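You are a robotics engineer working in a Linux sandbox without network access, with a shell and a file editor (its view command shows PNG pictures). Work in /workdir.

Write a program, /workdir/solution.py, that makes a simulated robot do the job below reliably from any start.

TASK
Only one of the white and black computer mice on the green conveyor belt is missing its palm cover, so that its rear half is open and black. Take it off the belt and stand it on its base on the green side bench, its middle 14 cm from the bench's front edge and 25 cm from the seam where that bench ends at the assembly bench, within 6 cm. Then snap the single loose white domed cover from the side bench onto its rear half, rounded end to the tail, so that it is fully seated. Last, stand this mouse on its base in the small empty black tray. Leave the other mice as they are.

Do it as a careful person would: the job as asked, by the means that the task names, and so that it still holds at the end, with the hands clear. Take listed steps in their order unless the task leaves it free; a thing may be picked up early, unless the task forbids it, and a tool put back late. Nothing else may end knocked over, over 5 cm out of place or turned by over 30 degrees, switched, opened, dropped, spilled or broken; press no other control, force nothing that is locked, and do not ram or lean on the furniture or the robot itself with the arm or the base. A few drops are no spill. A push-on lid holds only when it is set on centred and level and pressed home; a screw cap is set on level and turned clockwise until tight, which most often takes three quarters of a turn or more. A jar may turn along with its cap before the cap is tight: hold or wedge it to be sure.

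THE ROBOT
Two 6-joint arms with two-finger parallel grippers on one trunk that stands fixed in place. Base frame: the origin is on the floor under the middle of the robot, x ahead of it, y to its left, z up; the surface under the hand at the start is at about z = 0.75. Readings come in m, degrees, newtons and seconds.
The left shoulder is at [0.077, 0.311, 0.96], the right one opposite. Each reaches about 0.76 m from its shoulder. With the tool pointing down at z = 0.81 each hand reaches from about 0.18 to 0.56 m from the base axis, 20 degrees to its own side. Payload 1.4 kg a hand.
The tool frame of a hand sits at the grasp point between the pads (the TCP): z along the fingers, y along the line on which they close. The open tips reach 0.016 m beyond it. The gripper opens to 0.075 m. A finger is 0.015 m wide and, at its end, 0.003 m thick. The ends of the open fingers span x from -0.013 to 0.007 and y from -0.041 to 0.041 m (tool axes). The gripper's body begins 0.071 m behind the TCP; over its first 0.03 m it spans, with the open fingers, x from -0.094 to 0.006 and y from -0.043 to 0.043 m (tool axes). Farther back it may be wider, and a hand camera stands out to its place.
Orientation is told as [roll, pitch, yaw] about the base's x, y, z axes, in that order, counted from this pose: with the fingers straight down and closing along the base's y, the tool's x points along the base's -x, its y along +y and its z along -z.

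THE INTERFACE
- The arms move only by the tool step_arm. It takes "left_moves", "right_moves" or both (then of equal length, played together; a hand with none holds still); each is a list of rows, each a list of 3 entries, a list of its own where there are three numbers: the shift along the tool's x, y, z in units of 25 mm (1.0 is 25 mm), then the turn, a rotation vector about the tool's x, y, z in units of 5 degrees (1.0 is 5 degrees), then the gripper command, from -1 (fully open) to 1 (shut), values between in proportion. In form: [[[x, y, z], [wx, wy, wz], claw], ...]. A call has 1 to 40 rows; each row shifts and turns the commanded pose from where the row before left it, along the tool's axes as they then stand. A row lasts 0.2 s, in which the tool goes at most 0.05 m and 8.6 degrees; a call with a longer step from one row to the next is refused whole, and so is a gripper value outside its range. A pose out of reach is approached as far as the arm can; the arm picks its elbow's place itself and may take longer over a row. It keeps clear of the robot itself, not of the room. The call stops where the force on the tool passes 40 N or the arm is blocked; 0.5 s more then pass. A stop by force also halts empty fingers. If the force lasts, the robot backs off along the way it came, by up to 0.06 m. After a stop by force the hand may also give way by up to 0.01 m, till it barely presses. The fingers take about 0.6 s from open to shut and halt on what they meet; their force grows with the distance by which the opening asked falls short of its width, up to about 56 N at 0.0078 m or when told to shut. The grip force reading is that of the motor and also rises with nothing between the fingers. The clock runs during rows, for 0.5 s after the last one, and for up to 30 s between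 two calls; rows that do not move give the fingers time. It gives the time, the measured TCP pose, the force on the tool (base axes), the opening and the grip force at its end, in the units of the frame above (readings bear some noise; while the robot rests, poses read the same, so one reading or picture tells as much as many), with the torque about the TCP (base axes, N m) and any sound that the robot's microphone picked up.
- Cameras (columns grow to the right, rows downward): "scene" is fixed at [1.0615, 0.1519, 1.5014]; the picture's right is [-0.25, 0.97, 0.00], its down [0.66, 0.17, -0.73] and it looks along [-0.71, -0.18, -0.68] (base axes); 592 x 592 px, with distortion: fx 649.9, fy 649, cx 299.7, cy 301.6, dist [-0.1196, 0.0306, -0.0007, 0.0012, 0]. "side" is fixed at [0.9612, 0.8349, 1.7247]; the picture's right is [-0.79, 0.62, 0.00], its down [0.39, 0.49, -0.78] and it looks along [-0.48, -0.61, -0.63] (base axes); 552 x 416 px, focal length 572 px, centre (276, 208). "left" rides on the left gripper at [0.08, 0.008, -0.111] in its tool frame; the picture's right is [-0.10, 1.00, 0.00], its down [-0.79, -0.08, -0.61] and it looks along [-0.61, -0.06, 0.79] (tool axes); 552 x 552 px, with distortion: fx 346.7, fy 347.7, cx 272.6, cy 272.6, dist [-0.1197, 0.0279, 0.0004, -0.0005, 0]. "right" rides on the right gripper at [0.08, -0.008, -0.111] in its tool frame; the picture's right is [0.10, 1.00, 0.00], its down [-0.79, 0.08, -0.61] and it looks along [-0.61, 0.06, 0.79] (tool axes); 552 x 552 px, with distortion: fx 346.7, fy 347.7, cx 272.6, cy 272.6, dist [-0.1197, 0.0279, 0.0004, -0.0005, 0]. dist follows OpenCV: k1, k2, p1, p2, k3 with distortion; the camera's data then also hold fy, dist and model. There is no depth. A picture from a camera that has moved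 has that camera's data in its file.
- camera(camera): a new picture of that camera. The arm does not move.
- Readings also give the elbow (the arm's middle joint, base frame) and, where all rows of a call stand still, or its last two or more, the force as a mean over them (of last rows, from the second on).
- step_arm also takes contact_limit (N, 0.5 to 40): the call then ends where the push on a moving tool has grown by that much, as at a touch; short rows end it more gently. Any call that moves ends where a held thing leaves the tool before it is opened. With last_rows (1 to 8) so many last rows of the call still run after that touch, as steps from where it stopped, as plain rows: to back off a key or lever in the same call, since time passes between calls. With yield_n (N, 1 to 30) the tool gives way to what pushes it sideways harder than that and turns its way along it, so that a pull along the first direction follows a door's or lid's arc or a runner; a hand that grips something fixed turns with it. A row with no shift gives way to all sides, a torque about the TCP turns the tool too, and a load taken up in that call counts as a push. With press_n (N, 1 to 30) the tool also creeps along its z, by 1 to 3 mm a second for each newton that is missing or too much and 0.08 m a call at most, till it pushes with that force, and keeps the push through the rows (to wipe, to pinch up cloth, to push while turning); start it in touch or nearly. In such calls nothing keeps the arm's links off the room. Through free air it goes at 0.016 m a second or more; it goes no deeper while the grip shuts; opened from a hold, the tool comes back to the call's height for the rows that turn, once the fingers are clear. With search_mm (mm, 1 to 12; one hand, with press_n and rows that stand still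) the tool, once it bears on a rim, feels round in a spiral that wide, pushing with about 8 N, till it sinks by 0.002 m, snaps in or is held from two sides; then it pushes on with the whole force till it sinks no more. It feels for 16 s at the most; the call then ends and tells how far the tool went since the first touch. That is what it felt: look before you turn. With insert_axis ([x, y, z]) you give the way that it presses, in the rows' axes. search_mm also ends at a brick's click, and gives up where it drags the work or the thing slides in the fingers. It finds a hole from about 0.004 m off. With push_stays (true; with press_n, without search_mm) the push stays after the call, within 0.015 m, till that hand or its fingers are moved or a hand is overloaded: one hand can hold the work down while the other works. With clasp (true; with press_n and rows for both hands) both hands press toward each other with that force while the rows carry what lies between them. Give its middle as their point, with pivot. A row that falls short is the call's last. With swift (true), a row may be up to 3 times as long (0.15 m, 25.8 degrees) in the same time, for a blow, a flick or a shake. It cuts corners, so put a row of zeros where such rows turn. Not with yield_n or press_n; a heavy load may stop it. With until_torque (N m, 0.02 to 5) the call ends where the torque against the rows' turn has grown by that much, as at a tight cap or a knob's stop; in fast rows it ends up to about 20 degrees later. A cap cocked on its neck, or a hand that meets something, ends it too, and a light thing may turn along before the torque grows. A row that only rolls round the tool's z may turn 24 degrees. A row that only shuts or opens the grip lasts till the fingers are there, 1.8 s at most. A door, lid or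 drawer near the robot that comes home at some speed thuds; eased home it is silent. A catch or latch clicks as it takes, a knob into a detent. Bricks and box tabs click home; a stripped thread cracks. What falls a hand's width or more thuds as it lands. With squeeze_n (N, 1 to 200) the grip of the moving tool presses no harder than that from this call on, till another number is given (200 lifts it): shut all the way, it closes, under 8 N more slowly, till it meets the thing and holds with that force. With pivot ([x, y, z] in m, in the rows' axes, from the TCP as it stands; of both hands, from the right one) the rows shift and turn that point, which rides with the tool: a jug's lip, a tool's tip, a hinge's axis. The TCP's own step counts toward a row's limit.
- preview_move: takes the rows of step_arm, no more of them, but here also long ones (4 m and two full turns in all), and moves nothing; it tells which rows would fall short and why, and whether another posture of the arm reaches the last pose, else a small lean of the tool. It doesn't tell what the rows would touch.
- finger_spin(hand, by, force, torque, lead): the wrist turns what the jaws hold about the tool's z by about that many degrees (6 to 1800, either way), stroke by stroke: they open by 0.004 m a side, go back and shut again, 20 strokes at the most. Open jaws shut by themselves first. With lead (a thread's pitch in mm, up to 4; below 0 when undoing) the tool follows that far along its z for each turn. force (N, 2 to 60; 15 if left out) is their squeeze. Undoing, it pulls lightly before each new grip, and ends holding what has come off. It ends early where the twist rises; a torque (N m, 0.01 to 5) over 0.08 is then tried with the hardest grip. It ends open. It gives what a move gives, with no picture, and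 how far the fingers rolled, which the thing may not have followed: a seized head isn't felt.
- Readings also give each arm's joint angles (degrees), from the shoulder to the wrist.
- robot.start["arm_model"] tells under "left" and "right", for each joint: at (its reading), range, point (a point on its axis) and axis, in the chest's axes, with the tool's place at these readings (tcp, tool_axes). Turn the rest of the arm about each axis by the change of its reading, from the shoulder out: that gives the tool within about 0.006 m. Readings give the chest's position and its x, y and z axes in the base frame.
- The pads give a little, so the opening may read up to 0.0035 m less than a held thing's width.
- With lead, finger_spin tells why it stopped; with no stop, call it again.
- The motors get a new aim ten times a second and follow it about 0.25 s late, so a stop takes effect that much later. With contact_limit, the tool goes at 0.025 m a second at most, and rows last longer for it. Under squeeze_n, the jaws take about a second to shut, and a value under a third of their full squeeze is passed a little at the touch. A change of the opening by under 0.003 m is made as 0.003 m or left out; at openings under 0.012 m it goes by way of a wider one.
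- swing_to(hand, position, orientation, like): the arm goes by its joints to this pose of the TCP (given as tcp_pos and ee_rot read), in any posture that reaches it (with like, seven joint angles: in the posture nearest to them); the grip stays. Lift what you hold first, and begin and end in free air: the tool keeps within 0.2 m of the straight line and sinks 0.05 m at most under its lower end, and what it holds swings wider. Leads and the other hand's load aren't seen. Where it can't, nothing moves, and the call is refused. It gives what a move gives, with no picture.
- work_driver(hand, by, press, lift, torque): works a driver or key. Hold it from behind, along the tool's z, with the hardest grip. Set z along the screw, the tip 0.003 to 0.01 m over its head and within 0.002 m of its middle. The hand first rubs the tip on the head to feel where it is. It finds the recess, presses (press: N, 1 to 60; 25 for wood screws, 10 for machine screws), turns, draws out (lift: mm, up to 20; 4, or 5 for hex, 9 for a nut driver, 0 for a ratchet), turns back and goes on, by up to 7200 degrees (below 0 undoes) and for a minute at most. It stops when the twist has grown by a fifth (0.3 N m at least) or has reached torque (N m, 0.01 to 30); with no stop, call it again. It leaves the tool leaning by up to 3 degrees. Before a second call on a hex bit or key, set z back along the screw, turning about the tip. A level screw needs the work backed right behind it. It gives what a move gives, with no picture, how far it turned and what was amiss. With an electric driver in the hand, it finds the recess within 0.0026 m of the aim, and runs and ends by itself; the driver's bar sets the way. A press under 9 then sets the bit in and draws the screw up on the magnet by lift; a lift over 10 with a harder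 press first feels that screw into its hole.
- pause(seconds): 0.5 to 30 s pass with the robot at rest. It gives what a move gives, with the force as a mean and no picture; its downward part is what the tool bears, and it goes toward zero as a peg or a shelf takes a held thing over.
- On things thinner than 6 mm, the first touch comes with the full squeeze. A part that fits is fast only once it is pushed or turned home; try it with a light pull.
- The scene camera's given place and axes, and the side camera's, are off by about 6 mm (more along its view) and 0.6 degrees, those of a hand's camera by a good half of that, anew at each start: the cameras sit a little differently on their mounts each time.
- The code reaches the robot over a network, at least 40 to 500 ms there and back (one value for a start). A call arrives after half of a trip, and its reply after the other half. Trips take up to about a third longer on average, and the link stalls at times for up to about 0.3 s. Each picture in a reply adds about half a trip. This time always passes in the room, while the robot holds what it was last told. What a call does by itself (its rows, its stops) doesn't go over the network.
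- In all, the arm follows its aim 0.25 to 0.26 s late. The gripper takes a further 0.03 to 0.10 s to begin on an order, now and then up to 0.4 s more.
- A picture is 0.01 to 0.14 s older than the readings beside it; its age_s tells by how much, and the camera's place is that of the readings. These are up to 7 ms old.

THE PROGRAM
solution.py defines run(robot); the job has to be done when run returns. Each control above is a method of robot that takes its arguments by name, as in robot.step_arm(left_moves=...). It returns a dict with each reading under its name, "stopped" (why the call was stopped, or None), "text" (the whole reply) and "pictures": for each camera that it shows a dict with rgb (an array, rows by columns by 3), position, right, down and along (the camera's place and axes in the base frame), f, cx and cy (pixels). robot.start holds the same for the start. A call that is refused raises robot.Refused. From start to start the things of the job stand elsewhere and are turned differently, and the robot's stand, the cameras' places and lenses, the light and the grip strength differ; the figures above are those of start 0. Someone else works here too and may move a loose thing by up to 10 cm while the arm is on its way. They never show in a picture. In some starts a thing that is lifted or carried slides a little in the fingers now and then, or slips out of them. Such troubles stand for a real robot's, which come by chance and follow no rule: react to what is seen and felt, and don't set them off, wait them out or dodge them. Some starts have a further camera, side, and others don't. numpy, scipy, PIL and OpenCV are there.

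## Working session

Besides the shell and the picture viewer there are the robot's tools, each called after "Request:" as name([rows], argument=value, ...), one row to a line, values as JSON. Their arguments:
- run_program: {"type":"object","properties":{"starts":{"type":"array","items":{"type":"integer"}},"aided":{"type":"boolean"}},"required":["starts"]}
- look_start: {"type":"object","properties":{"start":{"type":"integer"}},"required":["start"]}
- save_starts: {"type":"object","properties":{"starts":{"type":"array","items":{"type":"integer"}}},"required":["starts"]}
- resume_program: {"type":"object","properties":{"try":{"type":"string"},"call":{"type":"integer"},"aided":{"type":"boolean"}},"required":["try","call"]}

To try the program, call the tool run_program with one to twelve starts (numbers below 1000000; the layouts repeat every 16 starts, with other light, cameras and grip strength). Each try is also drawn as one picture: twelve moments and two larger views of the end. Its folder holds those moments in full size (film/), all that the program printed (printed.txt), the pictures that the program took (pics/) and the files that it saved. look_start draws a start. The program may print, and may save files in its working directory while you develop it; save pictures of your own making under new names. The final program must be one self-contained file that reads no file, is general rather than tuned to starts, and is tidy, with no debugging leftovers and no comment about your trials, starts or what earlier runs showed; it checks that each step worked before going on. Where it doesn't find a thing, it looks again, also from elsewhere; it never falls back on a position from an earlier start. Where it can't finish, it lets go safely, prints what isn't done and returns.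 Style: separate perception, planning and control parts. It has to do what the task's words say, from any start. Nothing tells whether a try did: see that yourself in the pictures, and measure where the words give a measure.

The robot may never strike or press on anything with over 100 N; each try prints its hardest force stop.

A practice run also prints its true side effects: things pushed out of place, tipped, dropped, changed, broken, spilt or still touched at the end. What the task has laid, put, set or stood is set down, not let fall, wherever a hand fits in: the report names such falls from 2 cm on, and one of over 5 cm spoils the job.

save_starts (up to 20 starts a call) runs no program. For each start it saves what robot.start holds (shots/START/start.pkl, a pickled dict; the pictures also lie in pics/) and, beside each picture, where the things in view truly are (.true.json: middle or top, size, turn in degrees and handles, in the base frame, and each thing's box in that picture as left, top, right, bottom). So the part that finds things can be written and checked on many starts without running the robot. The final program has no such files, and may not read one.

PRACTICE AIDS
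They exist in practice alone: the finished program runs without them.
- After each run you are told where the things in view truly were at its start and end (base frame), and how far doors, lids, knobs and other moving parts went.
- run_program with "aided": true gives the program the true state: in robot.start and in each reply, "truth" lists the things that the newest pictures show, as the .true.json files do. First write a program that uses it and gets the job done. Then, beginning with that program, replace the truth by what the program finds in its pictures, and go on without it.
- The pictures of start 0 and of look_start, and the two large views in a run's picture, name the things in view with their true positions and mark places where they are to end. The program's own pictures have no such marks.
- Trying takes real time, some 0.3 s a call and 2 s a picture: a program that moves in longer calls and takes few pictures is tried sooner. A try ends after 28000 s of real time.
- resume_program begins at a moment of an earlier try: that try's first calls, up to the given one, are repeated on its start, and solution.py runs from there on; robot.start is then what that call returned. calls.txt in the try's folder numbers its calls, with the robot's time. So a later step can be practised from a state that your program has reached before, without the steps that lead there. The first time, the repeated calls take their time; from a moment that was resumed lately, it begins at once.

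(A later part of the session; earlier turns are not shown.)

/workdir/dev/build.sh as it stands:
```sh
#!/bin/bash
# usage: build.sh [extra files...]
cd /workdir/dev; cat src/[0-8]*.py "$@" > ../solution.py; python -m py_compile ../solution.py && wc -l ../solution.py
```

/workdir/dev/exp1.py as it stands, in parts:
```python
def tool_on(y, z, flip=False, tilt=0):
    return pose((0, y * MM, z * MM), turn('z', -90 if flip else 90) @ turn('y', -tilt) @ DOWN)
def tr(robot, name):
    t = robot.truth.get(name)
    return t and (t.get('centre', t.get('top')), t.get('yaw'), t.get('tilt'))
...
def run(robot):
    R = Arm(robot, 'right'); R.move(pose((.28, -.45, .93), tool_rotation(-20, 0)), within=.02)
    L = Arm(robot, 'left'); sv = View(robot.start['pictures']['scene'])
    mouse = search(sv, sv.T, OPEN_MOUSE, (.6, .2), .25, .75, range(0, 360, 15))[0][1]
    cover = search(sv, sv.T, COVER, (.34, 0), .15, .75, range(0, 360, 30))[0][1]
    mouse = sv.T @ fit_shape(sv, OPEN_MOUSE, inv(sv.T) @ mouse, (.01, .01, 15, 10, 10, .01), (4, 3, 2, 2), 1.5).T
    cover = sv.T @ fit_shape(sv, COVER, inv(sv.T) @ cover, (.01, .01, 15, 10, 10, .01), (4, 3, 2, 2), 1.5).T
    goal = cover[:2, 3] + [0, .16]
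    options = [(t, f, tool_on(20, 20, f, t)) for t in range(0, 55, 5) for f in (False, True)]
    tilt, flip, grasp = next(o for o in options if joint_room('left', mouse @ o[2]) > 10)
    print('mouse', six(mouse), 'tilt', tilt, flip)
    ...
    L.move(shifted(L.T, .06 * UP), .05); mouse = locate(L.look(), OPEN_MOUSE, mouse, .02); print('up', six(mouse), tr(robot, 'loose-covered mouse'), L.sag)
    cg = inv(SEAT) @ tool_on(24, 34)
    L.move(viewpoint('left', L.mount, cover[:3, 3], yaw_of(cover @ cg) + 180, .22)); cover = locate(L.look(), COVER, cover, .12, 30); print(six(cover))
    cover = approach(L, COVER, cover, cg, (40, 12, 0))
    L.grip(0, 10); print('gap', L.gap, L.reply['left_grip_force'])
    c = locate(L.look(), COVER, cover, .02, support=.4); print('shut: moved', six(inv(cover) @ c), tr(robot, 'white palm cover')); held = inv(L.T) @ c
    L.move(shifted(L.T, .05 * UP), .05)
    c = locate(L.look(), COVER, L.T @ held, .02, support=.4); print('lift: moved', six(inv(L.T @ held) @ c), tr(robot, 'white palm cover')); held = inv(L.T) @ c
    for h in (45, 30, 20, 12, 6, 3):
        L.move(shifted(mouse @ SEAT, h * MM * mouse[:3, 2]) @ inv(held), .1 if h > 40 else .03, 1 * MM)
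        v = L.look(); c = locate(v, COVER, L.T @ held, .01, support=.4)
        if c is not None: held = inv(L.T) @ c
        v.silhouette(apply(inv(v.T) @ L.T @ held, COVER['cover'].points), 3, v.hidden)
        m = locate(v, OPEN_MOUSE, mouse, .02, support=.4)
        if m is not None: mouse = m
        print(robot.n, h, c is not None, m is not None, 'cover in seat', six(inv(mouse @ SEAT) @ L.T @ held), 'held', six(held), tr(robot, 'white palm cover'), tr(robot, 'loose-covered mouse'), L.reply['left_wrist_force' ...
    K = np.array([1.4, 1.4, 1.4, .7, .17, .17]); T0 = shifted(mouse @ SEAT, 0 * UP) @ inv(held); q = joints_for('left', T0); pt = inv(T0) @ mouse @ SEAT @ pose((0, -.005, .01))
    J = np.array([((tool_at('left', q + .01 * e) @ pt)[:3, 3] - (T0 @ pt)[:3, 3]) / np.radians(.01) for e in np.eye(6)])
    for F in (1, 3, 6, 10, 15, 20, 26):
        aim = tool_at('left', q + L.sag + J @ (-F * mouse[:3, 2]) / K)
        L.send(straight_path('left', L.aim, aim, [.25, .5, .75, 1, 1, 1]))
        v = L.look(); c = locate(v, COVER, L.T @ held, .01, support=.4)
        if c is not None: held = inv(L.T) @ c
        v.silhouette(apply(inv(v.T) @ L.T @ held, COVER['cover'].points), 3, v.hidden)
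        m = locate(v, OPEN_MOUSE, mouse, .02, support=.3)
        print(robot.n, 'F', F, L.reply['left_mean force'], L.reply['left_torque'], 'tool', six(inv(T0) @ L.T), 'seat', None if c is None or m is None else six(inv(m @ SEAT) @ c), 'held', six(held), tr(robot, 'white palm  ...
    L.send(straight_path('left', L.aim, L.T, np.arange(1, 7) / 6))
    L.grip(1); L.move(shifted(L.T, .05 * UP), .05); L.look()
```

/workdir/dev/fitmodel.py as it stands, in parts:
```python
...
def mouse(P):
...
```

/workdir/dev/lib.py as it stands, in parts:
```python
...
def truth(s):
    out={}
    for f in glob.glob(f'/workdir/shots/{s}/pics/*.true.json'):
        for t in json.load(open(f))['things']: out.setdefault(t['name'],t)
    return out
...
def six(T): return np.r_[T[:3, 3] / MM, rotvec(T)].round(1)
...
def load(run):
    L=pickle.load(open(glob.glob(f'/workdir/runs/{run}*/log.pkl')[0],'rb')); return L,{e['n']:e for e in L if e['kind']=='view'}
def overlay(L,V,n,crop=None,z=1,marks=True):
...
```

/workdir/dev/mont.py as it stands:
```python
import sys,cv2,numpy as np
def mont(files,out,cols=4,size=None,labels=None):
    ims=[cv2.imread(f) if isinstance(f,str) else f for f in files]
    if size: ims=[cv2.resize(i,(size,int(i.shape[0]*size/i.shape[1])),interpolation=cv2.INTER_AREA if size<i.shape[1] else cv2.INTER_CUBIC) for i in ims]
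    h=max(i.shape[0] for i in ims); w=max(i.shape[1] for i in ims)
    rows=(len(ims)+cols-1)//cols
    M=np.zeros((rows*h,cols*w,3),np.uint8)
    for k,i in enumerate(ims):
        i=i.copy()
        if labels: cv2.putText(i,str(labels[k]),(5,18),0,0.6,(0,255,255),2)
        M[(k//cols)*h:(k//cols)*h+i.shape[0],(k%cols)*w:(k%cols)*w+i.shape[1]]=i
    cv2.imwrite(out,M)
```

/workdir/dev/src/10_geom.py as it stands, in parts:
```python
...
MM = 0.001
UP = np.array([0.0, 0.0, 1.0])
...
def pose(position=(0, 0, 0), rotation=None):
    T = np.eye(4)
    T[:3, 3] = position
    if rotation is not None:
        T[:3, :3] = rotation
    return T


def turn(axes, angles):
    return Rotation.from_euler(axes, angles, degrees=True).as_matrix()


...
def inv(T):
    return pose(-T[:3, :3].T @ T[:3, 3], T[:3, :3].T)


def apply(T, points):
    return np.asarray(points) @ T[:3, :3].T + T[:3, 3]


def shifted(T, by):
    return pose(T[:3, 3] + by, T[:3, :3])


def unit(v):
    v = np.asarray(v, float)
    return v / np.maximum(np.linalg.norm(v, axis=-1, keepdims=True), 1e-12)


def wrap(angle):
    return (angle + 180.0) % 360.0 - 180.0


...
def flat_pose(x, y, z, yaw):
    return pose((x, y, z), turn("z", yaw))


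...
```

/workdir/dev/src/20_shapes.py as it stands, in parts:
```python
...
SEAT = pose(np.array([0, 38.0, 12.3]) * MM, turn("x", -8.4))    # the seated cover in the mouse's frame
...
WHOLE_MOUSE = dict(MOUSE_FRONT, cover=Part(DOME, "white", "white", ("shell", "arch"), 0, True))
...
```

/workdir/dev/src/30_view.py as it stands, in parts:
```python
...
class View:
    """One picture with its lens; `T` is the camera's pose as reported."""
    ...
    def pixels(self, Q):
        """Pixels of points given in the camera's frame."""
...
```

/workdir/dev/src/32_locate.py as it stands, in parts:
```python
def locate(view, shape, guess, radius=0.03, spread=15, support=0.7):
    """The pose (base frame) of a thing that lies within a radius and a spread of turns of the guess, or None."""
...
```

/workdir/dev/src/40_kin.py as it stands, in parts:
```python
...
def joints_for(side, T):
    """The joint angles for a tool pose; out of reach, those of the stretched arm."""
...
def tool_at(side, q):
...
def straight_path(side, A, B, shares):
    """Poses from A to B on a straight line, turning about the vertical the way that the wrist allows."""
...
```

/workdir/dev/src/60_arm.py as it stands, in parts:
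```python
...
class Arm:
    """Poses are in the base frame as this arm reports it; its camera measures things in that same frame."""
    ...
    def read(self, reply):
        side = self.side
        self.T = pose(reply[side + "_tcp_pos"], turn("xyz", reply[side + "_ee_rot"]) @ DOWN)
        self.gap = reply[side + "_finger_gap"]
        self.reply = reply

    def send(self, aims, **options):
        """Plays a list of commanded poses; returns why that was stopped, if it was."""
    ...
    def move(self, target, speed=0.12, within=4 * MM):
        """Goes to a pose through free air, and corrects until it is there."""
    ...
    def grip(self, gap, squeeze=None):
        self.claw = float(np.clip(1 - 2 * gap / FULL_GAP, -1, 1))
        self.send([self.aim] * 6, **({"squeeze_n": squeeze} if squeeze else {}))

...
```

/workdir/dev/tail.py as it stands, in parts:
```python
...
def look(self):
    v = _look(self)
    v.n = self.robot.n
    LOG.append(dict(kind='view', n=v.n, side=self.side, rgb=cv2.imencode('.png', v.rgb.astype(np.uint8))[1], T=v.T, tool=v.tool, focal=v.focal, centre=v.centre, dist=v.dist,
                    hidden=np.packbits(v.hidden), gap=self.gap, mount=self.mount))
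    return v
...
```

Request:
run_program(starts=[1], aided=true)

```text
start 1: the program ran to its end; ended at 122 s after 104 calls; force stops 0; side effects: none; picture: runs/010_start1/film.png
truly, at the start (base frame, m): loose-covered mouse middle [0.527, 0.21, 0.772], turned -153.0 degrees; side bench top [0.29, 0.13, 0.75], turned -90.0 degrees; black tray top [0.233, -0.307, 0.754], turned 3.0 degrees; bag of light guides middle [0.305, 0.55, 0.798], turned -90.0 degrees; frosted light guide middle [0.465, -0.165, 0.757], turned -81.0 degrees; frosted light guide middle [0.48, -0.188, 0.759], turned 0.0 degrees; frosted light guide middle [0.495, -0.189, 0.758], turned -134.0 degrees; frosted light guide middle [0.505, -0.214, 0.77], turned -180.0 degrees; frosted light guide middle [0.498, -0.201, 0.76], turned -110.0 degrees; frosted light guide middle [0.493, -0.175, 0.752], turned -157.0 degrees; white palm cover middle [0.29, -0.02, 0.762], turned -90.0 degrees; frosted light guide middle [0.506, -0.218, 0.761], turned -111.0 degrees; frosted light guide middle [0.52, -0.202, 0.767], turned 52.0 degrees; frosted light guide middle [0.512, -0.224, 0.754], turned -131.0 degrees; frosted light guide middle [0.52, -0.225, 0.762], turned -8.0 degrees; frosted light guide middle [0.55, -0.192, 0.766], turned -148.0 degrees
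truly, at the end (base frame, m): loose-covered mouse middle [0.294, 0.127, 0.769], turned -90.0 degrees; side bench top [0.29, 0.13, 0.75], turned -90.0 degrees; black tray top [0.233, -0.307, 0.754], turned 3.0 degrees; frosted light guide middle [0.305, 0.127, 0.778], turned -90.0 degrees; yellow speed button middle [0.285, 0.127, 0.784], slid to -0.0 (shut 0.0, open 0.001); white palm cover middle [0.333, 0.128, 0.774], turned -89.0 degrees; right mouse button middle [0.268, 0.145, 0.777], turned to -0.0 degrees (shut 0.0, open 1.0); left mouse button middle [0.268, 0.109, 0.777], turned to -0.0 degrees (shut 0.0, open 1.0); yellow thumb button middle [0.282, 0.096, 0.772], slid to -0.0 (shut 0.0, open 0.001); scroll wheel middle [0.26, 0.127, 0.774], turned to -0.0 degrees (shut 0.0, open 360.0); scroll wheel middle [0.505, 0.046, 0.777], turned to -0.0 degrees (shut 0.0, open 360.0); right mouse button middle [0.518, 0.061, 0.78], turned to -0.0 degrees (shut 0.0, open 1.0); left mouse button middle [0.508, 0.026, 0.78], turned to -0.0 degrees (shut 0.0, open 1.0); black parts tray middle [0.233, -0.307, 0.76], turned 3.0 degrees; yellow speed button middle [0.529, 0.039, 0.787], slid to -0.0 (shut 0.0, open 0.001); finished mouse middle [0.538, 0.037, 0.772], turned -105.0 degrees
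truly, parts that move: right mouse button turns from 0 (shut) to 1 (open) degrees: -0 at the start, -0 to -0 on the way, -0 at the end; scroll wheel turns from 0 (shut) to 360 (open) degrees: -0 at the start, -0 to -0 on the way, -0 at the end; left mouse button turns from 0 (shut) to 1 (open) degrees: -0 at the start, -0 to -0 on the way, -0 at the end; yellow speed button slides from 0 (shut) to 1 (open) mm: -0 at the start, -0 to -0 on the way, -0 at the end; left mouse button turns from 0 (shut) to 1 (open) degrees: -0 at the start, -0 to -0 on the way, -0 at the end; right mouse button turns from 0 (shut) to 1 (open) degrees: -0 at the start, -0 to -0 on the way, -0 at the end; scroll wheel turns from 0 (shut) to 360 (open) degrees: -0 at the start, -0 to -0 on the way, -0 at the end; yellow thumb button slides from 0 (shut) to 1 (open) mm: -0 at the start, -0 to -0 on the way, -0 at the end
```

```bash
cd /workdir; cut -c1-300 $(ls -d runs/* | tail -1)/out.txt | tail -22
```

```text
open [294.5 133.1 750.2  -0.7   3.5 -90.2] ([0.296, 0.127, 0.769], -91.0, 0)
up [292.7 135.  751.   -0.5   3.4 -90.2] ([0.296, 0.127, 0.769], -91.0, 0) [ 0.01 -0.05 -0.09 -0.06 -0.06  0.  ]
[294.4  -8.2 745.1   0.1   3.2 -89.7]
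44 h 40 err [-0.7 -0.2  0.4 -0.1  0.2 -0.3] thing moved [0.4 2.7 0.6 0.2 0.  0.2] sag [ 0.01 -0.24  0.25 -0.29 -0.07 -0.15]
46 h 12 err [ 0.2 -0.4  0.7  0.1  0.   0.2] thing moved [ 0.7  0.8 -0.3  0.   0.2  0.3] sag [ 0.01 -0.26  0.24 -0.23 -0.04 -0.09]
53 h 0 err [ 0.3 -0.7 -1.1  0.  -0.   0.2] thing moved [ 0.8 -0.6  0.6  0.   0.4 -0.4] sag [ 0.05  0.08  0.21 -0.35  0.04 -0.1 ]
gap 0.0648 8.5
shut: moved [-2.4  0.9  0.7  0.5 -0.1  0.8] ([0.291, -0.018, 0.762], -90.0, 9)
lift: moved [ 0.4  0.3 -0.  -0.1 -0.2 -0.5] ([0.291, -0.017, 0.808], -90.0, 9)
63 45 True True cover in seat [ 0.4 -8.  43.4  0.7  0.5  0.6] held [ -14.7   -0.1   20.3  122.2 -124.1   -7.8] ([0.332, 0.126, 0.821], -91.0, 1) ([0.296, 0.127, 0.769], -91.0, 0) [0.2, -1.1, -2.1]
66 30 True True cover in seat [-0.8 -5.1 29.4 -0.3  1.1  0.3] held [ -14.5   -0.2   20.2  121.5 -123.7   -6.8] ([0.333, 0.128, 0.806], -91.0, 1) ([0.296, 0.127, 0.769], -91.0, 0) [-1.9, 0.0, -1.4]
69 20 True True cover in seat [-0.3 -2.7 20.5  0.8 -0.3 -0.4] held [ -14.9   -0.4   20.9  121.6 -123.6   -6.4] ([0.333, 0.128, 0.797], -91.0, 2) ([0.296, 0.127, 0.769], -91.0, 0) [0.4, -0.4, -2.0]
71 12 True True cover in seat [-0.6 -1.6 11.4 -0.  -0.1  0.3] held [ -15.5    0.1   21.1  121.3 -124.    -6.5] ([0.333, 0.128, 0.788], -91.0, 2) ([0.296, 0.127, 0.769], -91.0, 0) [-2.4, 1.4, 1.0]
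78 6 True True cover in seat [ 0.7 -0.9  7.  -0.1  0.   0.1] held [ -15.3   -0.4   21.1  121.2 -123.9   -6.3] ([0.333, 0.127, 0.784], -91.0, 2) ([0.296, 0.127, 0.769], -91.0, 0) [-0.6, -1.4, 2.9]
85 3 True True cover in seat [ 0.2  2.   1.5  1.2 -2.2 -1.4] held [ -15.2    0.3   20.5  123.6 -124.7   -7.3] ([0.333, 0.128, 0.778], -91.0, 3) ([0.295, 0.127, 0.769], -90.0, 0) [1.4, -1.8, -2.0]
87 F 1 [-1.42, 2.18, 1.79] [-0.06, -0.02, -0.02] tool [-0.4  2.2  0.5  0.4 -0.4  0.1] seat [-2.7  1.9 -0.1  0.1 -0.3  1. ] held [ -15.4    0.5   20.9  122.1 -125.1   -7.9] ([0.333, 0.13, 0.776], -90.0, 1) ([0.295, 0.127, 0.769], -90.0, 0)
89 F 3 [0.26, 0.31, 2.94] [0.02, 0.03, -0.03] tool [-0.7  2.1  0.4  0.2 -0.2  0.1] seat [-2.7  1.6 -0.1 -0.2  0.3  1.1] held [ -15.1    0.5   20.5  122.  -125.    -7.7] ([0.333, 0.13, 0.776], -90.0, 1) ([0.295, 0.127, 0.769], -90.0, 0)
91 F 6 [-0.55, 1.24, 5.21] [-0.11, -0.02, 0.02] tool [-0.6  2.3  0.7 -0.  -0.1 -0. ] seat [-2.8  1.9 -0.5 -0.2  0.3  1.3] held [ -15.6    0.3   21.1  122.1 -125.1   -7.7] ([0.333, 0.13, 0.776], -90.0, 1) ([0.295, 0.127, 0.769], -90.0, 0)
93 F 10 [-1.31, 1.97, 8.86] [-0.28, -0.11, 0.03] tool [-0.2  2.7  2.3 -0.2 -0.1 -0.1] seat [-3.5 -2.3  0.9  3.3 -0.4  1.5] held [ -11.9    0.5   17.1  123.9 -127.1   -4.1] ([0.332, 0.13, 0.774], -90.0, 1) ([0.295, 0.127, 0.77], -90.0, 1)
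95 F 15 [2.85, -0.12, 13.38] [-0.44, -0.08, 0.05] tool [-0.5  2.9  2.6 -0.2 -0.1 -0.1] seat [-3.5 -2.2  1.1  3.6 -0.4  1.5] held [ -12.     0.4   17.3  124.  -127.2   -4.1] ([0.332, 0.13, 0.774], -90.0, 1) ([0.295, 0.127, 0.77], -90.0, 1)
97 F 20 [4.52, -0.64, 16.56] [-0.45, -0.1, 0.09] tool [-0.4  3.2  2.9 -0.   0.2 -0.2] seat [-3.5 -2.2  1.1  3.5 -0.5  1.4] held [ -11.7    0.5   17.2  124.4 -127.3   -4.1] ([0.332, 0.131, 0.774], -90.0, 0) ([0.294, 0.127, 0.769], -90.0, 0)
99 F 26 [3.0, 1.47, 21.45] [-0.73, -0.22, 0.09] tool [ 0.2  3.7  3.4  0.2  0.8 -0.3] seat [-3.4 -1.7  0.6  3.8 -0.7  1.3] held [ -12.2    0.7   17.5  124.8 -127.5   -2.9] ([0.332, 0.131, 0.774], -90.0, 1) ([0.294, 0.127, 0.769], -90.0, 0)
```

```bash
cd /workdir/dev; export OMP_NUM_THREADS=1 OPENBLAS_NUM_THREADS=1; python - <<'E'
from lib import *
L,V=load('010')
seen={}
for e in L:
    if e['kind']=='call' and e['truth']:
        for t in e['truth']: seen[t['name']]=t
print(seen['finished mouse'],seen['loose-covered mouse'],seen['white palm cover'],sep='\n')
p='exp1.py'; s=open(p).read()
s=s.replace("for F in (1, 3, 6, 10, 15, 20, 26):","for F in (1, 4, 7, 11, 16, 24, 34):")
s=s.replace("    L.send(straight_path('left', L.aim, L.T, np.arange(1, 7) / 6))\n","""        L.send(straight_path('left', L.aim, L.T, np.arange(1, 7) / 6)); T1 = L.T
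        L.send(straight_path('left', L.aim, shifted(T1, .02 * UP), np.arange(1, 7) / 6)); L.look()
        print('    pull', six(inv(T1) @ L.T), tr(robot, 'white palm cover'), tr(robot, 'loose-covered mouse'), L.reply['left_wrist_force'])
        L.move(shifted(T1, .003 * UP), .02, 1 * MM)
""")
open(p,'w').write(s)
L9,V9=load('009')
mont([overlay(L9,V9,94,(150,130,350,290),3.5,False),overlay(L,V,104,(150,130,350,290),3.5,False),overlay(L9,V9,90,(170,170,370,330),3.5,False),overlay(L,V,99,(170,170,370,330),3.5,False)],'m1.png',2)
E
./build.sh exp1.py tail.py
```

```text
{'name': 'finished mouse', 'centre': [0.538, 0.037, 0.772], 'size': [0.066, 0.126, 0.039], 'yaw': -105.0, 'tilt': 0, 'foot_top_z': [0.753, 0.792]}
{'name': 'loose-covered mouse', 'centre': [0.294, 0.127, 0.769], 'size': [0.066, 0.126, 0.039], 'yaw': -90.0, 'tilt': 0, 'foot_top_z': [0.75, 0.789]}
{'name': 'white palm cover', 'centre': [0.333, 0.128, 0.774], 'size': [0.066, 0.049, 0.031], 'yaw': -89.0, 'tilt': 0, 'foot_top_z': [0.758, 0.79]}
729 ../solution.py
```

View /workdir/dev/m1.png

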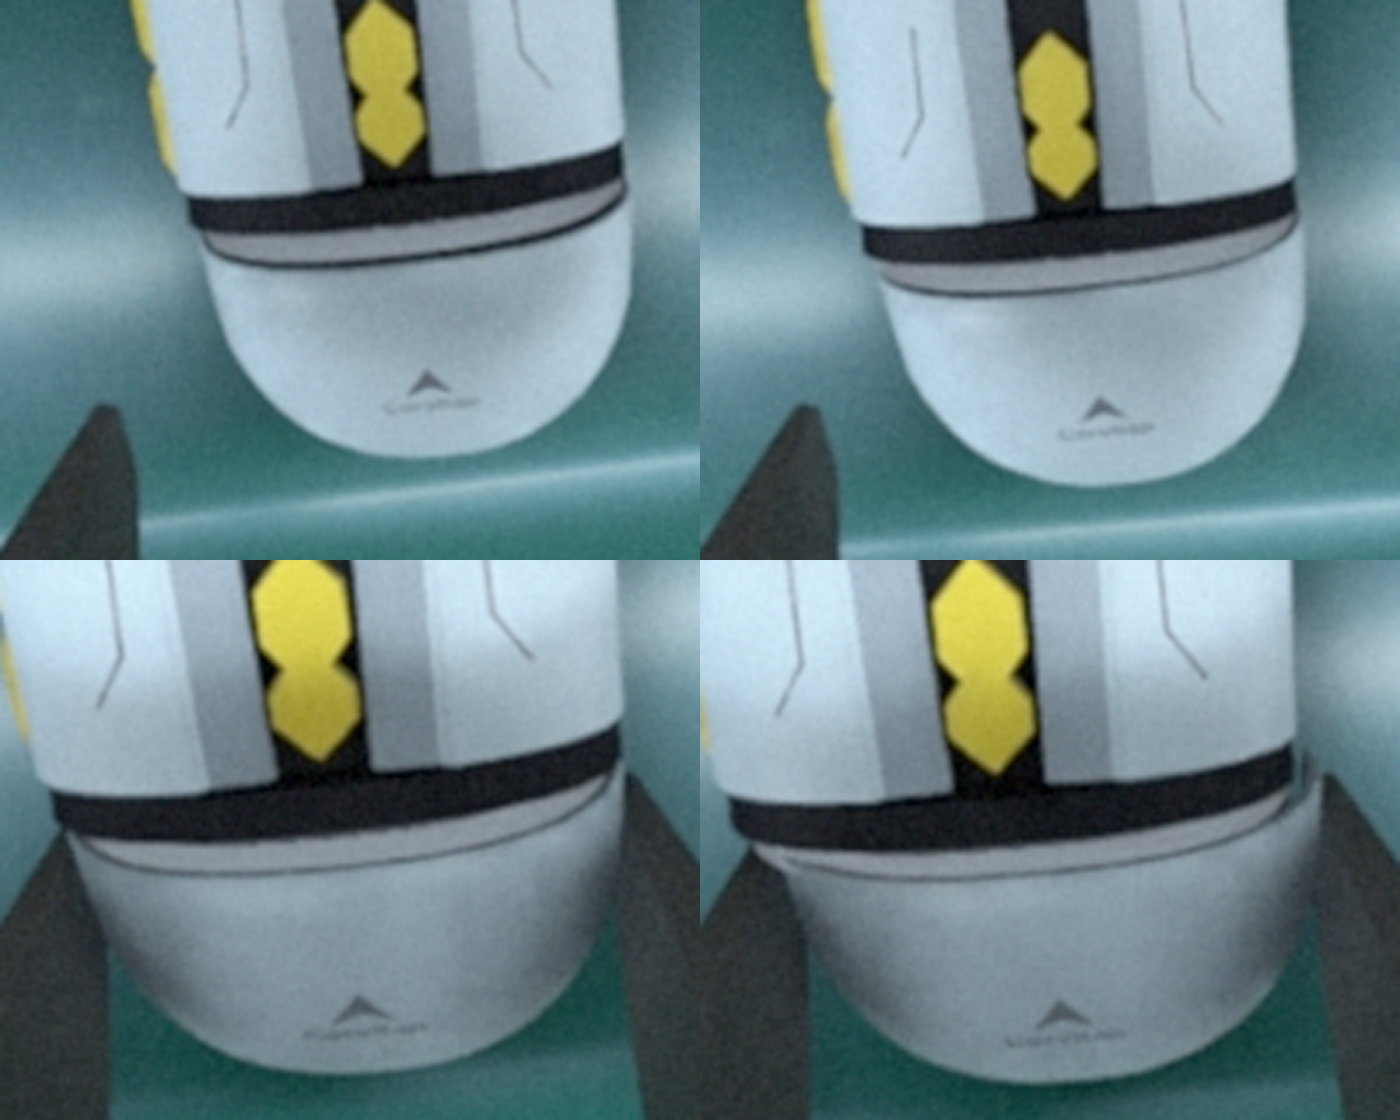

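Request:
run_program(starts=[1], aided=true)

```text
start 1: the program ran to its end; ended at 142 s after 118 calls; force stops 0; side effects: none; picture: runs/011_start1/film.png
truly, at the start (base frame, m): loose-covered mouse middle [0.527, 0.21, 0.772], turned -153.0 degrees; side bench top [0.29, 0.13, 0.75], turned -90.0 degrees; black tray top [0.233, -0.307, 0.754], turned 3.0 degrees; bag of light guides middle [0.305, 0.55, 0.798], turned -90.0 degrees; frosted light guide middle [0.465, -0.165, 0.757], turned -81.0 degrees; frosted light guide middle [0.48, -0.188, 0.759], turned 0.0 degrees; frosted light guide middle [0.495, -0.189, 0.758], turned -134.0 degrees; frosted light guide middle [0.505, -0.214, 0.77], turned -180.0 degrees; frosted light guide middle [0.498, -0.201, 0.76], turned -110.0 degrees; frosted light guide middle [0.493, -0.175, 0.752], turned -157.0 degrees; white palm cover middle [0.29, -0.02, 0.762], turned -90.0 degrees; frosted light guide middle [0.506, -0.218, 0.761], turned -111.0 degrees; frosted light guide middle [0.52, -0.202, 0.767], turned 52.0 degrees; frosted light guide middle [0.512, -0.224, 0.754], turned -131.0 degrees; frosted light guide middle [0.52, -0.225, 0.762], turned -8.0 degrees; frosted light guide middle [0.55, -0.192, 0.766], turned -148.0 degrees
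truly, at the end (base frame, m): loose-covered mouse middle [0.286, 0.131, 0.769], turned -91.0 degrees; side bench top [0.29, 0.13, 0.75], turned -90.0 degrees; black tray top [0.233, -0.307, 0.754], turned 3.0 degrees; frosted light guide middle [0.297, 0.131, 0.778], turned -91.0 degrees; yellow speed button middle [0.276, 0.132, 0.784], slid to -0.0 (shut 0.0, open 0.001); white palm cover middle [0.332, 0.142, 0.769], turned -78.0 degrees; right mouse button middle [0.26, 0.15, 0.777], turned to -0.0 degrees (shut 0.0, open 1.0); left mouse button middle [0.259, 0.114, 0.777], turned to -0.0 degrees (shut 0.0, open 1.0); yellow thumb button middle [0.273, 0.101, 0.772], slid to -0.0 (shut 0.0, open 0.001); scroll wheel middle [0.252, 0.132, 0.774], turned to 0.0 degrees (shut 0.0, open 360.0); scroll wheel middle [0.505, 0.046, 0.777], turned to -0.0 degrees (shut 0.0, open 360.0); right mouse button middle [0.518, 0.061, 0.78], turned to -0.0 degrees (shut 0.0, open 1.0); left mouse button middle [0.508, 0.026, 0.78], turned to -0.0 degrees (shut 0.0, open 1.0); black parts tray middle [0.233, -0.307, 0.76], turned 3.0 degrees; yellow speed button middle [0.529, 0.039, 0.787], slid to -0.0 (shut 0.0, open 0.001); finished mouse middle [0.538, 0.037, 0.772], turned -105.0 degrees
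truly, parts that move: right mouse button turns from 0 (shut) to 1 (open) degrees: -0 at the start, -0 to -0 on the way, -0 at the end; scroll wheel turns from 0 (shut) to 360 (open) degrees: -0 at the start, -0 to -0 on the way, -0 at the end; left mouse button turns from 0 (shut) to 1 (open) degrees: -0 at the start, -0 to -0 on the way, -0 at the end; yellow speed button slides from 0 (shut) to 1 (open) mm: -0 at the start, -0 to -0 on the way, -0 at the end; yellow thumb button slides from 0 (shut) to 1 (open) mm: -0 at the start, -0 to -0 on the way, -0 at the end; left mouse button turns from 0 (shut) to 1 (open) degrees: -0 at the start, -0 to -0 on the way, -0 at the end; right mouse button turns from 0 (shut) to 1 (open) degrees: -0 at the start, -0 to -0 on the way, -0 at the end; scroll wheel turns from 0 (shut) to 360 (open) degrees: -0 at the start, -0 to -0 on the way, -0 at the end
```

```bash
cd /workdir; cut -c1-300 $(ls -d runs/* | tail -1)/out.txt | tail -16
```

```text
63 6 True True cover in seat [-0.7 -0.1  7.2  0.4 -0.1  0.5] held [ -13.6   -0.    21.1  121.8 -123.6   -7.2] ([0.334, 0.129, 0.783], -91.0, 1) ([0.297, 0.128, 0.769], -91.0, 0) [-2.6, 1.7, 0.4]
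66 3 True True cover in seat [ 0.2  0.1  2.7 -0.1 -0.4 -0.1] held [ -14.1    0.1   21.4  122.2 -123.5   -7.8] ([0.334, 0.128, 0.779], -91.0, 1) ([0.297, 0.128, 0.769], -91.0, 0) [-3.7, 0.9, 1.0]
68 F 1 [0.06, 0.5, 0.56] [-0.03, -0.02, -0.03] tool [-0.3 -0.6 -2.3  0.2 -0.   0.2] seat [-0.2  0.3  2.2 -0.1 -0.6 -0.1] held [ -14.1    0.3   21.5  122.4 -123.7   -8.4] ([0.334, 0.128, 0.778], -91.0, 0) ([0.297, 0.128, 0.769], -91.0, 0)
    pull [  2.4   1.4 -14.9  -0.4   0.7   0. ] ([0.333, 0.129, 0.793], -91.0, 1) ([0.296, 0.128, 0.769], -91.0, 0) [-0.9, 0.0, -2.0]
78 F 4 [-0.38, 0.02, 3.69] [-0.02, -0.01, 0.01] tool [-0.4  0.6 -0.4 -0.  -0.   0.1] seat [-1.8  0.8  0.5 -0.9 -0.3  1. ] held [ -14.2    0.2   21.2  121.3 -123.8   -8.8] ([0.333, 0.129, 0.777], -91.0, 0) ([0.296, 0.128, 0.769], -91.0, 0)
    pull [  3.4   2.  -13.7  -0.4   0.8  -0.1] ([0.331, 0.131, 0.79], -91.0, 1) ([0.295, 0.128, 0.769], -92.0, 0) [-0.3, -0.8, -2.8]
84 F 7 [-2.17, 1.4, 5.56] [-0.04, -0.05, -0.01] tool [ 0.9  2.5  1.2 -0.5  0.2 -0.1] seat [-4.2  1.2 -1.6 -2.3  0.2  2.7] held [ -14.3   -0.    21.9  120.4 -123.1   -9.8] ([0.332, 0.131, 0.775], -91.0, 2) ([0.295, 0.128, 0.769], -93.0, 0)
    pull [  3.8   2.  -13.3  -0.4   0.8   0. ] ([0.33, 0.132, 0.788], -91.0, 2) ([0.294, 0.128, 0.769], -94.0, 0) [0.7, 0.4, -1.8]
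91 F 11 [0.48, 0.35, 7.6] [-0.3, 0.03, -0.01] tool [ 2.1  3.5  2.6 -0.7  0.1 -0.1] seat [-4.5  2.3 -2.2 -1.   0.6  2.5] held [ -14.7    0.2   21.9  121.  -123.5   -8.5] ([0.331, 0.132, 0.774], -91.0, 0) ([0.293, 0.129, 0.769], -93.0, 0)
    pull [  3.6   2.1 -15.   -0.4   0.7  -0.1] ([0.329, 0.133, 0.789], -91.0, 1) ([0.291, 0.129, 0.769], -93.0, 0) [2.2, -0.8, -3.3]
98 F 16 [0.31, 0.68, 11.73] [-0.32, -0.07, 0.0] tool [ 3.1  4.1  3.2 -0.9  0.8 -0.1] seat [-4.8  3.2 -3.  -0.7  0.6  2.7] held [ -15.1    0.1   21.6  121.4 -124.3   -7.2] ([0.33, 0.133, 0.774], -91.0, 0) ([0.291, 0.129, 0.769], -93.0, 0)
    pull [  3.4   1.8 -14.7  -0.3   0.7  -0.1] ([0.328, 0.134, 0.788], -91.0, 0) ([0.291, 0.129, 0.769], -92.0, 0) [0.7, 0.3, -2.1]
105 F 24 [-0.36, 1.64, 19.17] [-0.7, -0.21, 0.1] tool [ 5.1  6.2  3.7 -0.6  1.3 -0.2] seat [-4.5  3.  -3.  -0.2  0.4  1.5] held [ -15.     0.1   21.3  121.9 -124.8   -5.9] ([0.328, 0.135, 0.774], -91.0, 1) ([0.29, 0.13, 0.769], -91.0, 0)
    pull [  4.4   1.8 -14.6  -0.2   0.6   0. ] ([0.326, 0.136, 0.789], -91.0, 0) ([0.289, 0.13, 0.769], -92.0, 0) [-2.1, 1.4, -2.6]
111 F 34 [1.83, 2.03, 27.13] [-1.0, -0.24, 0.17] tool [ 8.9  9.2  5.6 -0.8  3.  -0.3] seat [-5.   3.2 -3.4  0.4 -1.2  0.8] held [ -15.1    0.1   20.   123.2 -126.3   -4.4] ([0.326, 0.136, 0.774], -90.0, 2) ([0.288, 0.131, 0.77], -90.0, 1)
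    pull [  5.2   2.1 -13.3  -0.4   0.7   0. ] ([0.323, 0.138, 0.787], -90.0, 1) ([0.286, 0.131, 0.769], -91.0, 0) [0.3, 0.1, -2.4]
```

```bash
cd /workdir/dev; export OMP_NUM_THREADS=1 OPENBLAS_NUM_THREADS=1; cat > t3.py <<'E'
from lib import *
log=pickle.load(open('../runs/003_start1/log.pkl','rb')); ims=[];lab=[]
def crop(w,g,pt,half,g_):
    Q=apply(inv(w.T)@g,pt); u=w.pixels(Q).astype(int); h=int(half*w.focal[0]/Q[2])
    if Q[2]<.05 or (u<h*.6).any() or (u>552-h*.6).any(): return None
    im=cv2.getRectSubPix(w.rgb[...,::-1].copy(),(2*h,2*h),(float(u[0]),float(u[1])))
    return cv2.resize((255*(im/255)**g_).astype(np.uint8),(375,375),interpolation=cv2.INTER_CUBIC)[::-1,::-1]
for g,pt,n,g_ in ((flat_pose(.527,.21,.753,-153),[0,.035,.02],8,.45),(flat_pose(.29,-.02,.75,-90),[0,0,.012],4,.8)):
    C=[]
    for i,r in enumerate(log[1:]):
        w=View(r['cam']); cam=(inv(g)@w.T)[:3,3]-pt; im=crop(w,g,pt,.05,g_)
        if im is not None and np.linalg.norm(cam)<.24: C.append((unit(cam),np.linalg.norm(cam),i,im))
    ch=[min(C,key=lambda c:c[0][2])]
    while len(ch)<n: ch.append(max(C,key=lambda c:min(np.linalg.norm(c[0]-d[0]) for d in ch)/c[1]))
    ims+=[c[3] for c in ch]; lab+=['%d %s'%(c[2],c[0].round(1)) for c in ch]
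mont(ims,'m1.png',4,None,lab)
E
python t3.py
```

```text
(no output)
```

View /workdir/dev/m1.png

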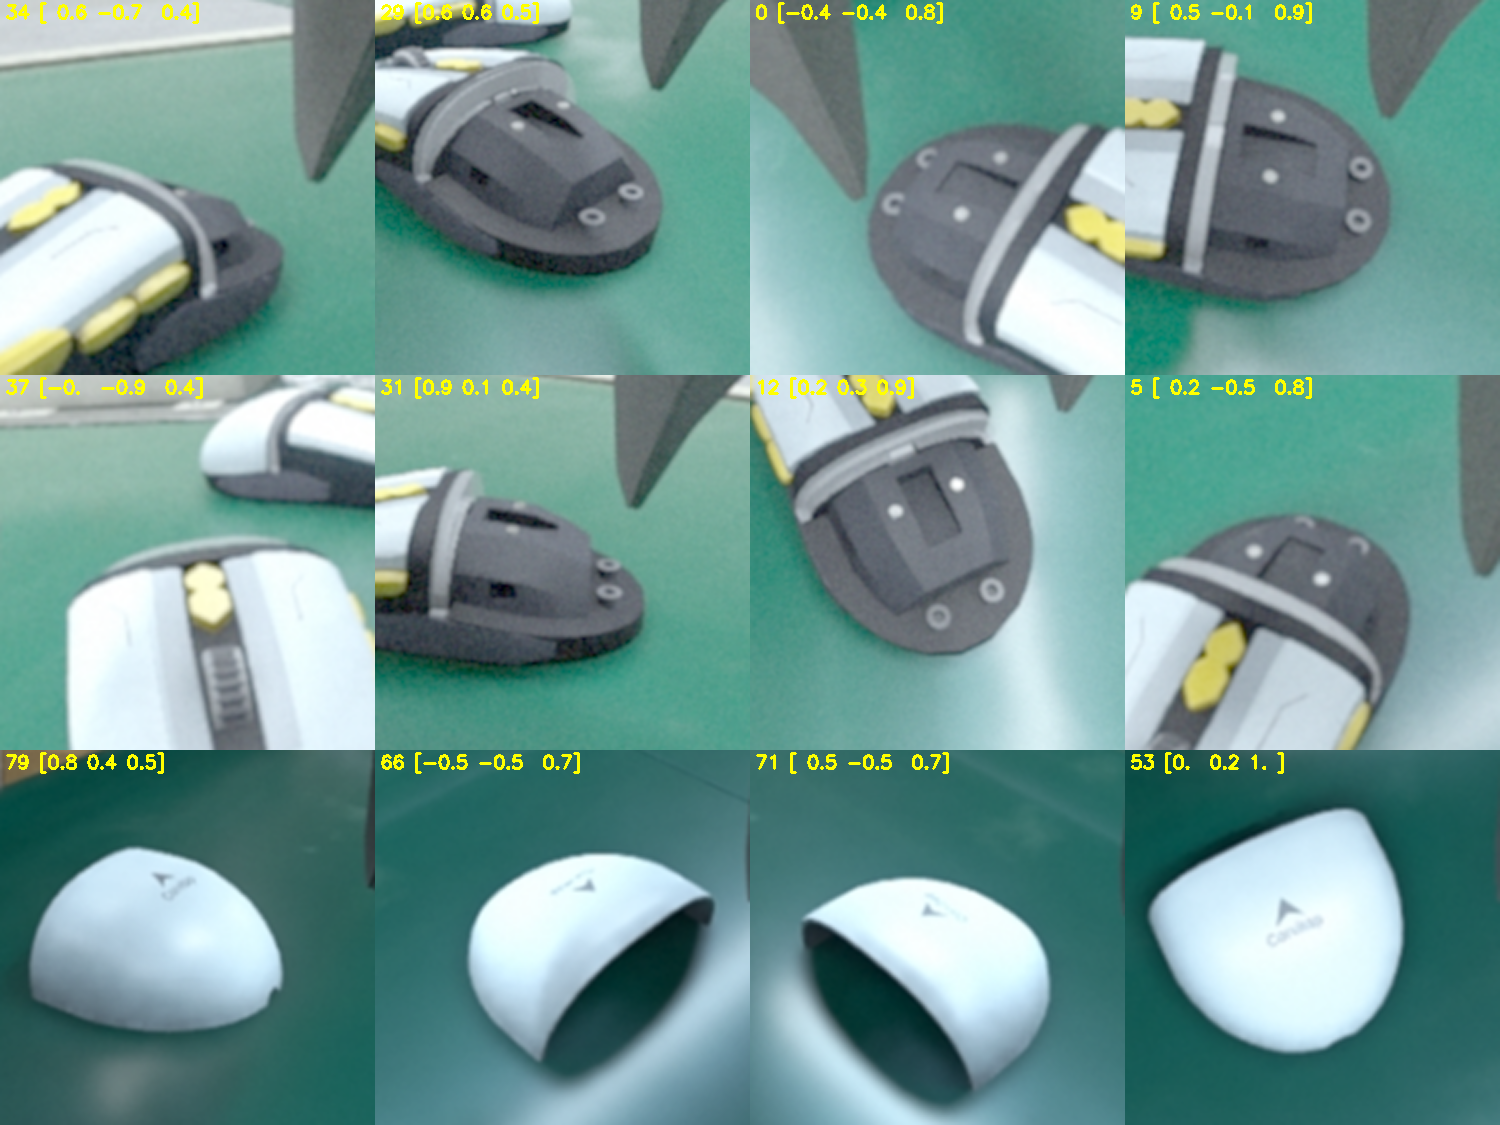

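```bash
cd /workdir/dev; python - <<'E'
p='exp1.py'; s=open(p).read()
s=s.replace("for h in (45, 30, 20, 12, 6, 3):\n        L.move(shifted(mouse @ SEAT, h * MM * mouse[:3, 2]) @ inv(held)","for h in (45, 25, 12, 6, 3):\n        L.move(mouse @ pose((0, .002, h * MM)) @ SEAT @ inv(held)")
a=s.index("    K = np.array")
s=s[:a]+'''    def rel():
        a, b = robot.truth['loose-covered mouse'], robot.truth['white palm cover']
        return (turn('z', -a['yaw']) @ (np.array(b['centre']) - a['centre']) / MM).round(1), b['foot_top_z'], b['yaw'] - a['yaw'], b['tilt'], a['tilt']
    def press(T0, pt, F, down):
        K = np.array([1.4, 1.4, 1.4, .7, .17, .17]); q = joints_for('left', T0)
        J = np.array([((tool_at('left', q + .01 * e) @ pt)[:3, 3] - (T0 @ pt)[:3, 3]) / np.radians(.01) for e in np.eye(6)])
        aim = tool_at('left', q + L.sag + J @ (F * down) / K)
        L.send(straight_path('left', L.aim, aim, [*np.arange(1, 9) / 8, 1, 1]))
    T0 = mouse @ pose((0, .002, 0)) @ SEAT @ inv(held)
    press(T0, held, 2.5, -mouse[:3, 2]); L.look(); print('set', rel())
    L.send([L.T]); L.grip(1); L.look(); print('released', rel())
    L.move(shifted(L.T, .04 * UP), .05); mouse = locate(L.look(), WHOLE_MOUSE, mouse); print('up', rel())
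    L.grip(0, 30)
    y = {.29: 24, .34: 32, .39: 40}[robot.truth['side bench']['top'][0]]; top = np.interp(y, [22, 33, 47], [39.2, 37.6, 31.8]) + 2
    for F in (5, 10, 15, 22, 32):
        for h in (8, 3):
            L.move(mouse @ tool_on(y, top + 16 + h), .04, 1 * MM)
            m = locate(L.look(), WHOLE_MOUSE, mouse, support=.4)
            if m is not None: mouse = m
        T0 = mouse @ tool_on(y, top + 16); press(T0, pose((0, 0, .016)), F, -mouse[:3, 2]); L.look()
        print(robot.n, 'y', y, 'F', F, L.reply['left_mean force'], 'tool', six(inv(T0) @ L.T), rel())
        L.send(straight_path('left', L.aim, shifted(L.T, .012 * UP), np.arange(1, 9) / 8)); L.look(); print('     after', rel())
    L.move(shifted(L.T, .03 * UP), .05); L.grip(1); L.look()
'''
s=s.replace("    L = Arm(robot, 'left');","    robot.truth.update({t['name']: t for t in robot.start['truth']})\n    L = Arm(robot, 'left');")
open(p,'w').write(s)
E
./build.sh exp1.py tail.py; python - <<'E'
import sys; sys.path.insert(0,'/workdir/dev')
from lib import *
for s in range(16):
    T=truth(s); print(s,T['side bench']['top'][:2],T['loose-covered mouse']['centre'][:2],wrap(T['loose-covered mouse']['yaw']+90),T['black tray']['top'][:2],T['black tray']['yaw'])
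E
```

```text
738 ../solution.py
0 [0.34, 0.08] [0.583, 0.174] 154.0 [0.318, -0.278] 28.0
1 [0.29, 0.13] [0.527, 0.21] -63.0 [0.233, -0.307] 3.0
2 [0.34, 0.13] [0.607, 0.21] -150.0 [0.272, -0.299] 167.0
3 [0.34, 0.08] [0.597, 0.141] -60.0 [0.317, -0.334] -41.0
4 [0.34, 0.13] [0.577, 0.2] 16.0 [0.292, -0.299] 143.0
5 [0.34, 0.08] [0.636, 0.129] -65.0 [0.35, -0.358] -168.0
6 [0.39, 0.13] [0.694, 0.196] 167.0 [0.414, -0.223] 88.0
7 [0.34, 0.08] [0.625, 0.195] -171.0 [0.289, -0.324] 54.0
8 [0.34, 0.08] [0.695, 0.179] -26.0 [0.366, -0.364] -168.0
9 [0.34, 0.13] [0.63, 0.243] 8.0 [0.361, -0.317] 162.0
10 [0.39, 0.18] [0.697, 0.188] -3.0 [0.421, -0.154] 13.0
11 [0.34, 0.13] [0.582, 0.157] -9.0 [0.316, -0.187] 36.0
12 [0.29, 0.18] [0.614, 0.251] 0.0 [0.321, -0.15] 156.0
13 [0.34, 0.08] [0.686, 0.186] -35.0 [0.356, -0.279] 98.0
14 [0.34, 0.08] [0.714, 0.155] -29.0 [0.38, -0.287] -72.0
15 [0.34, 0.13] [0.645, 0.188] -40.0 [0.352, -0.268] 120.0
```

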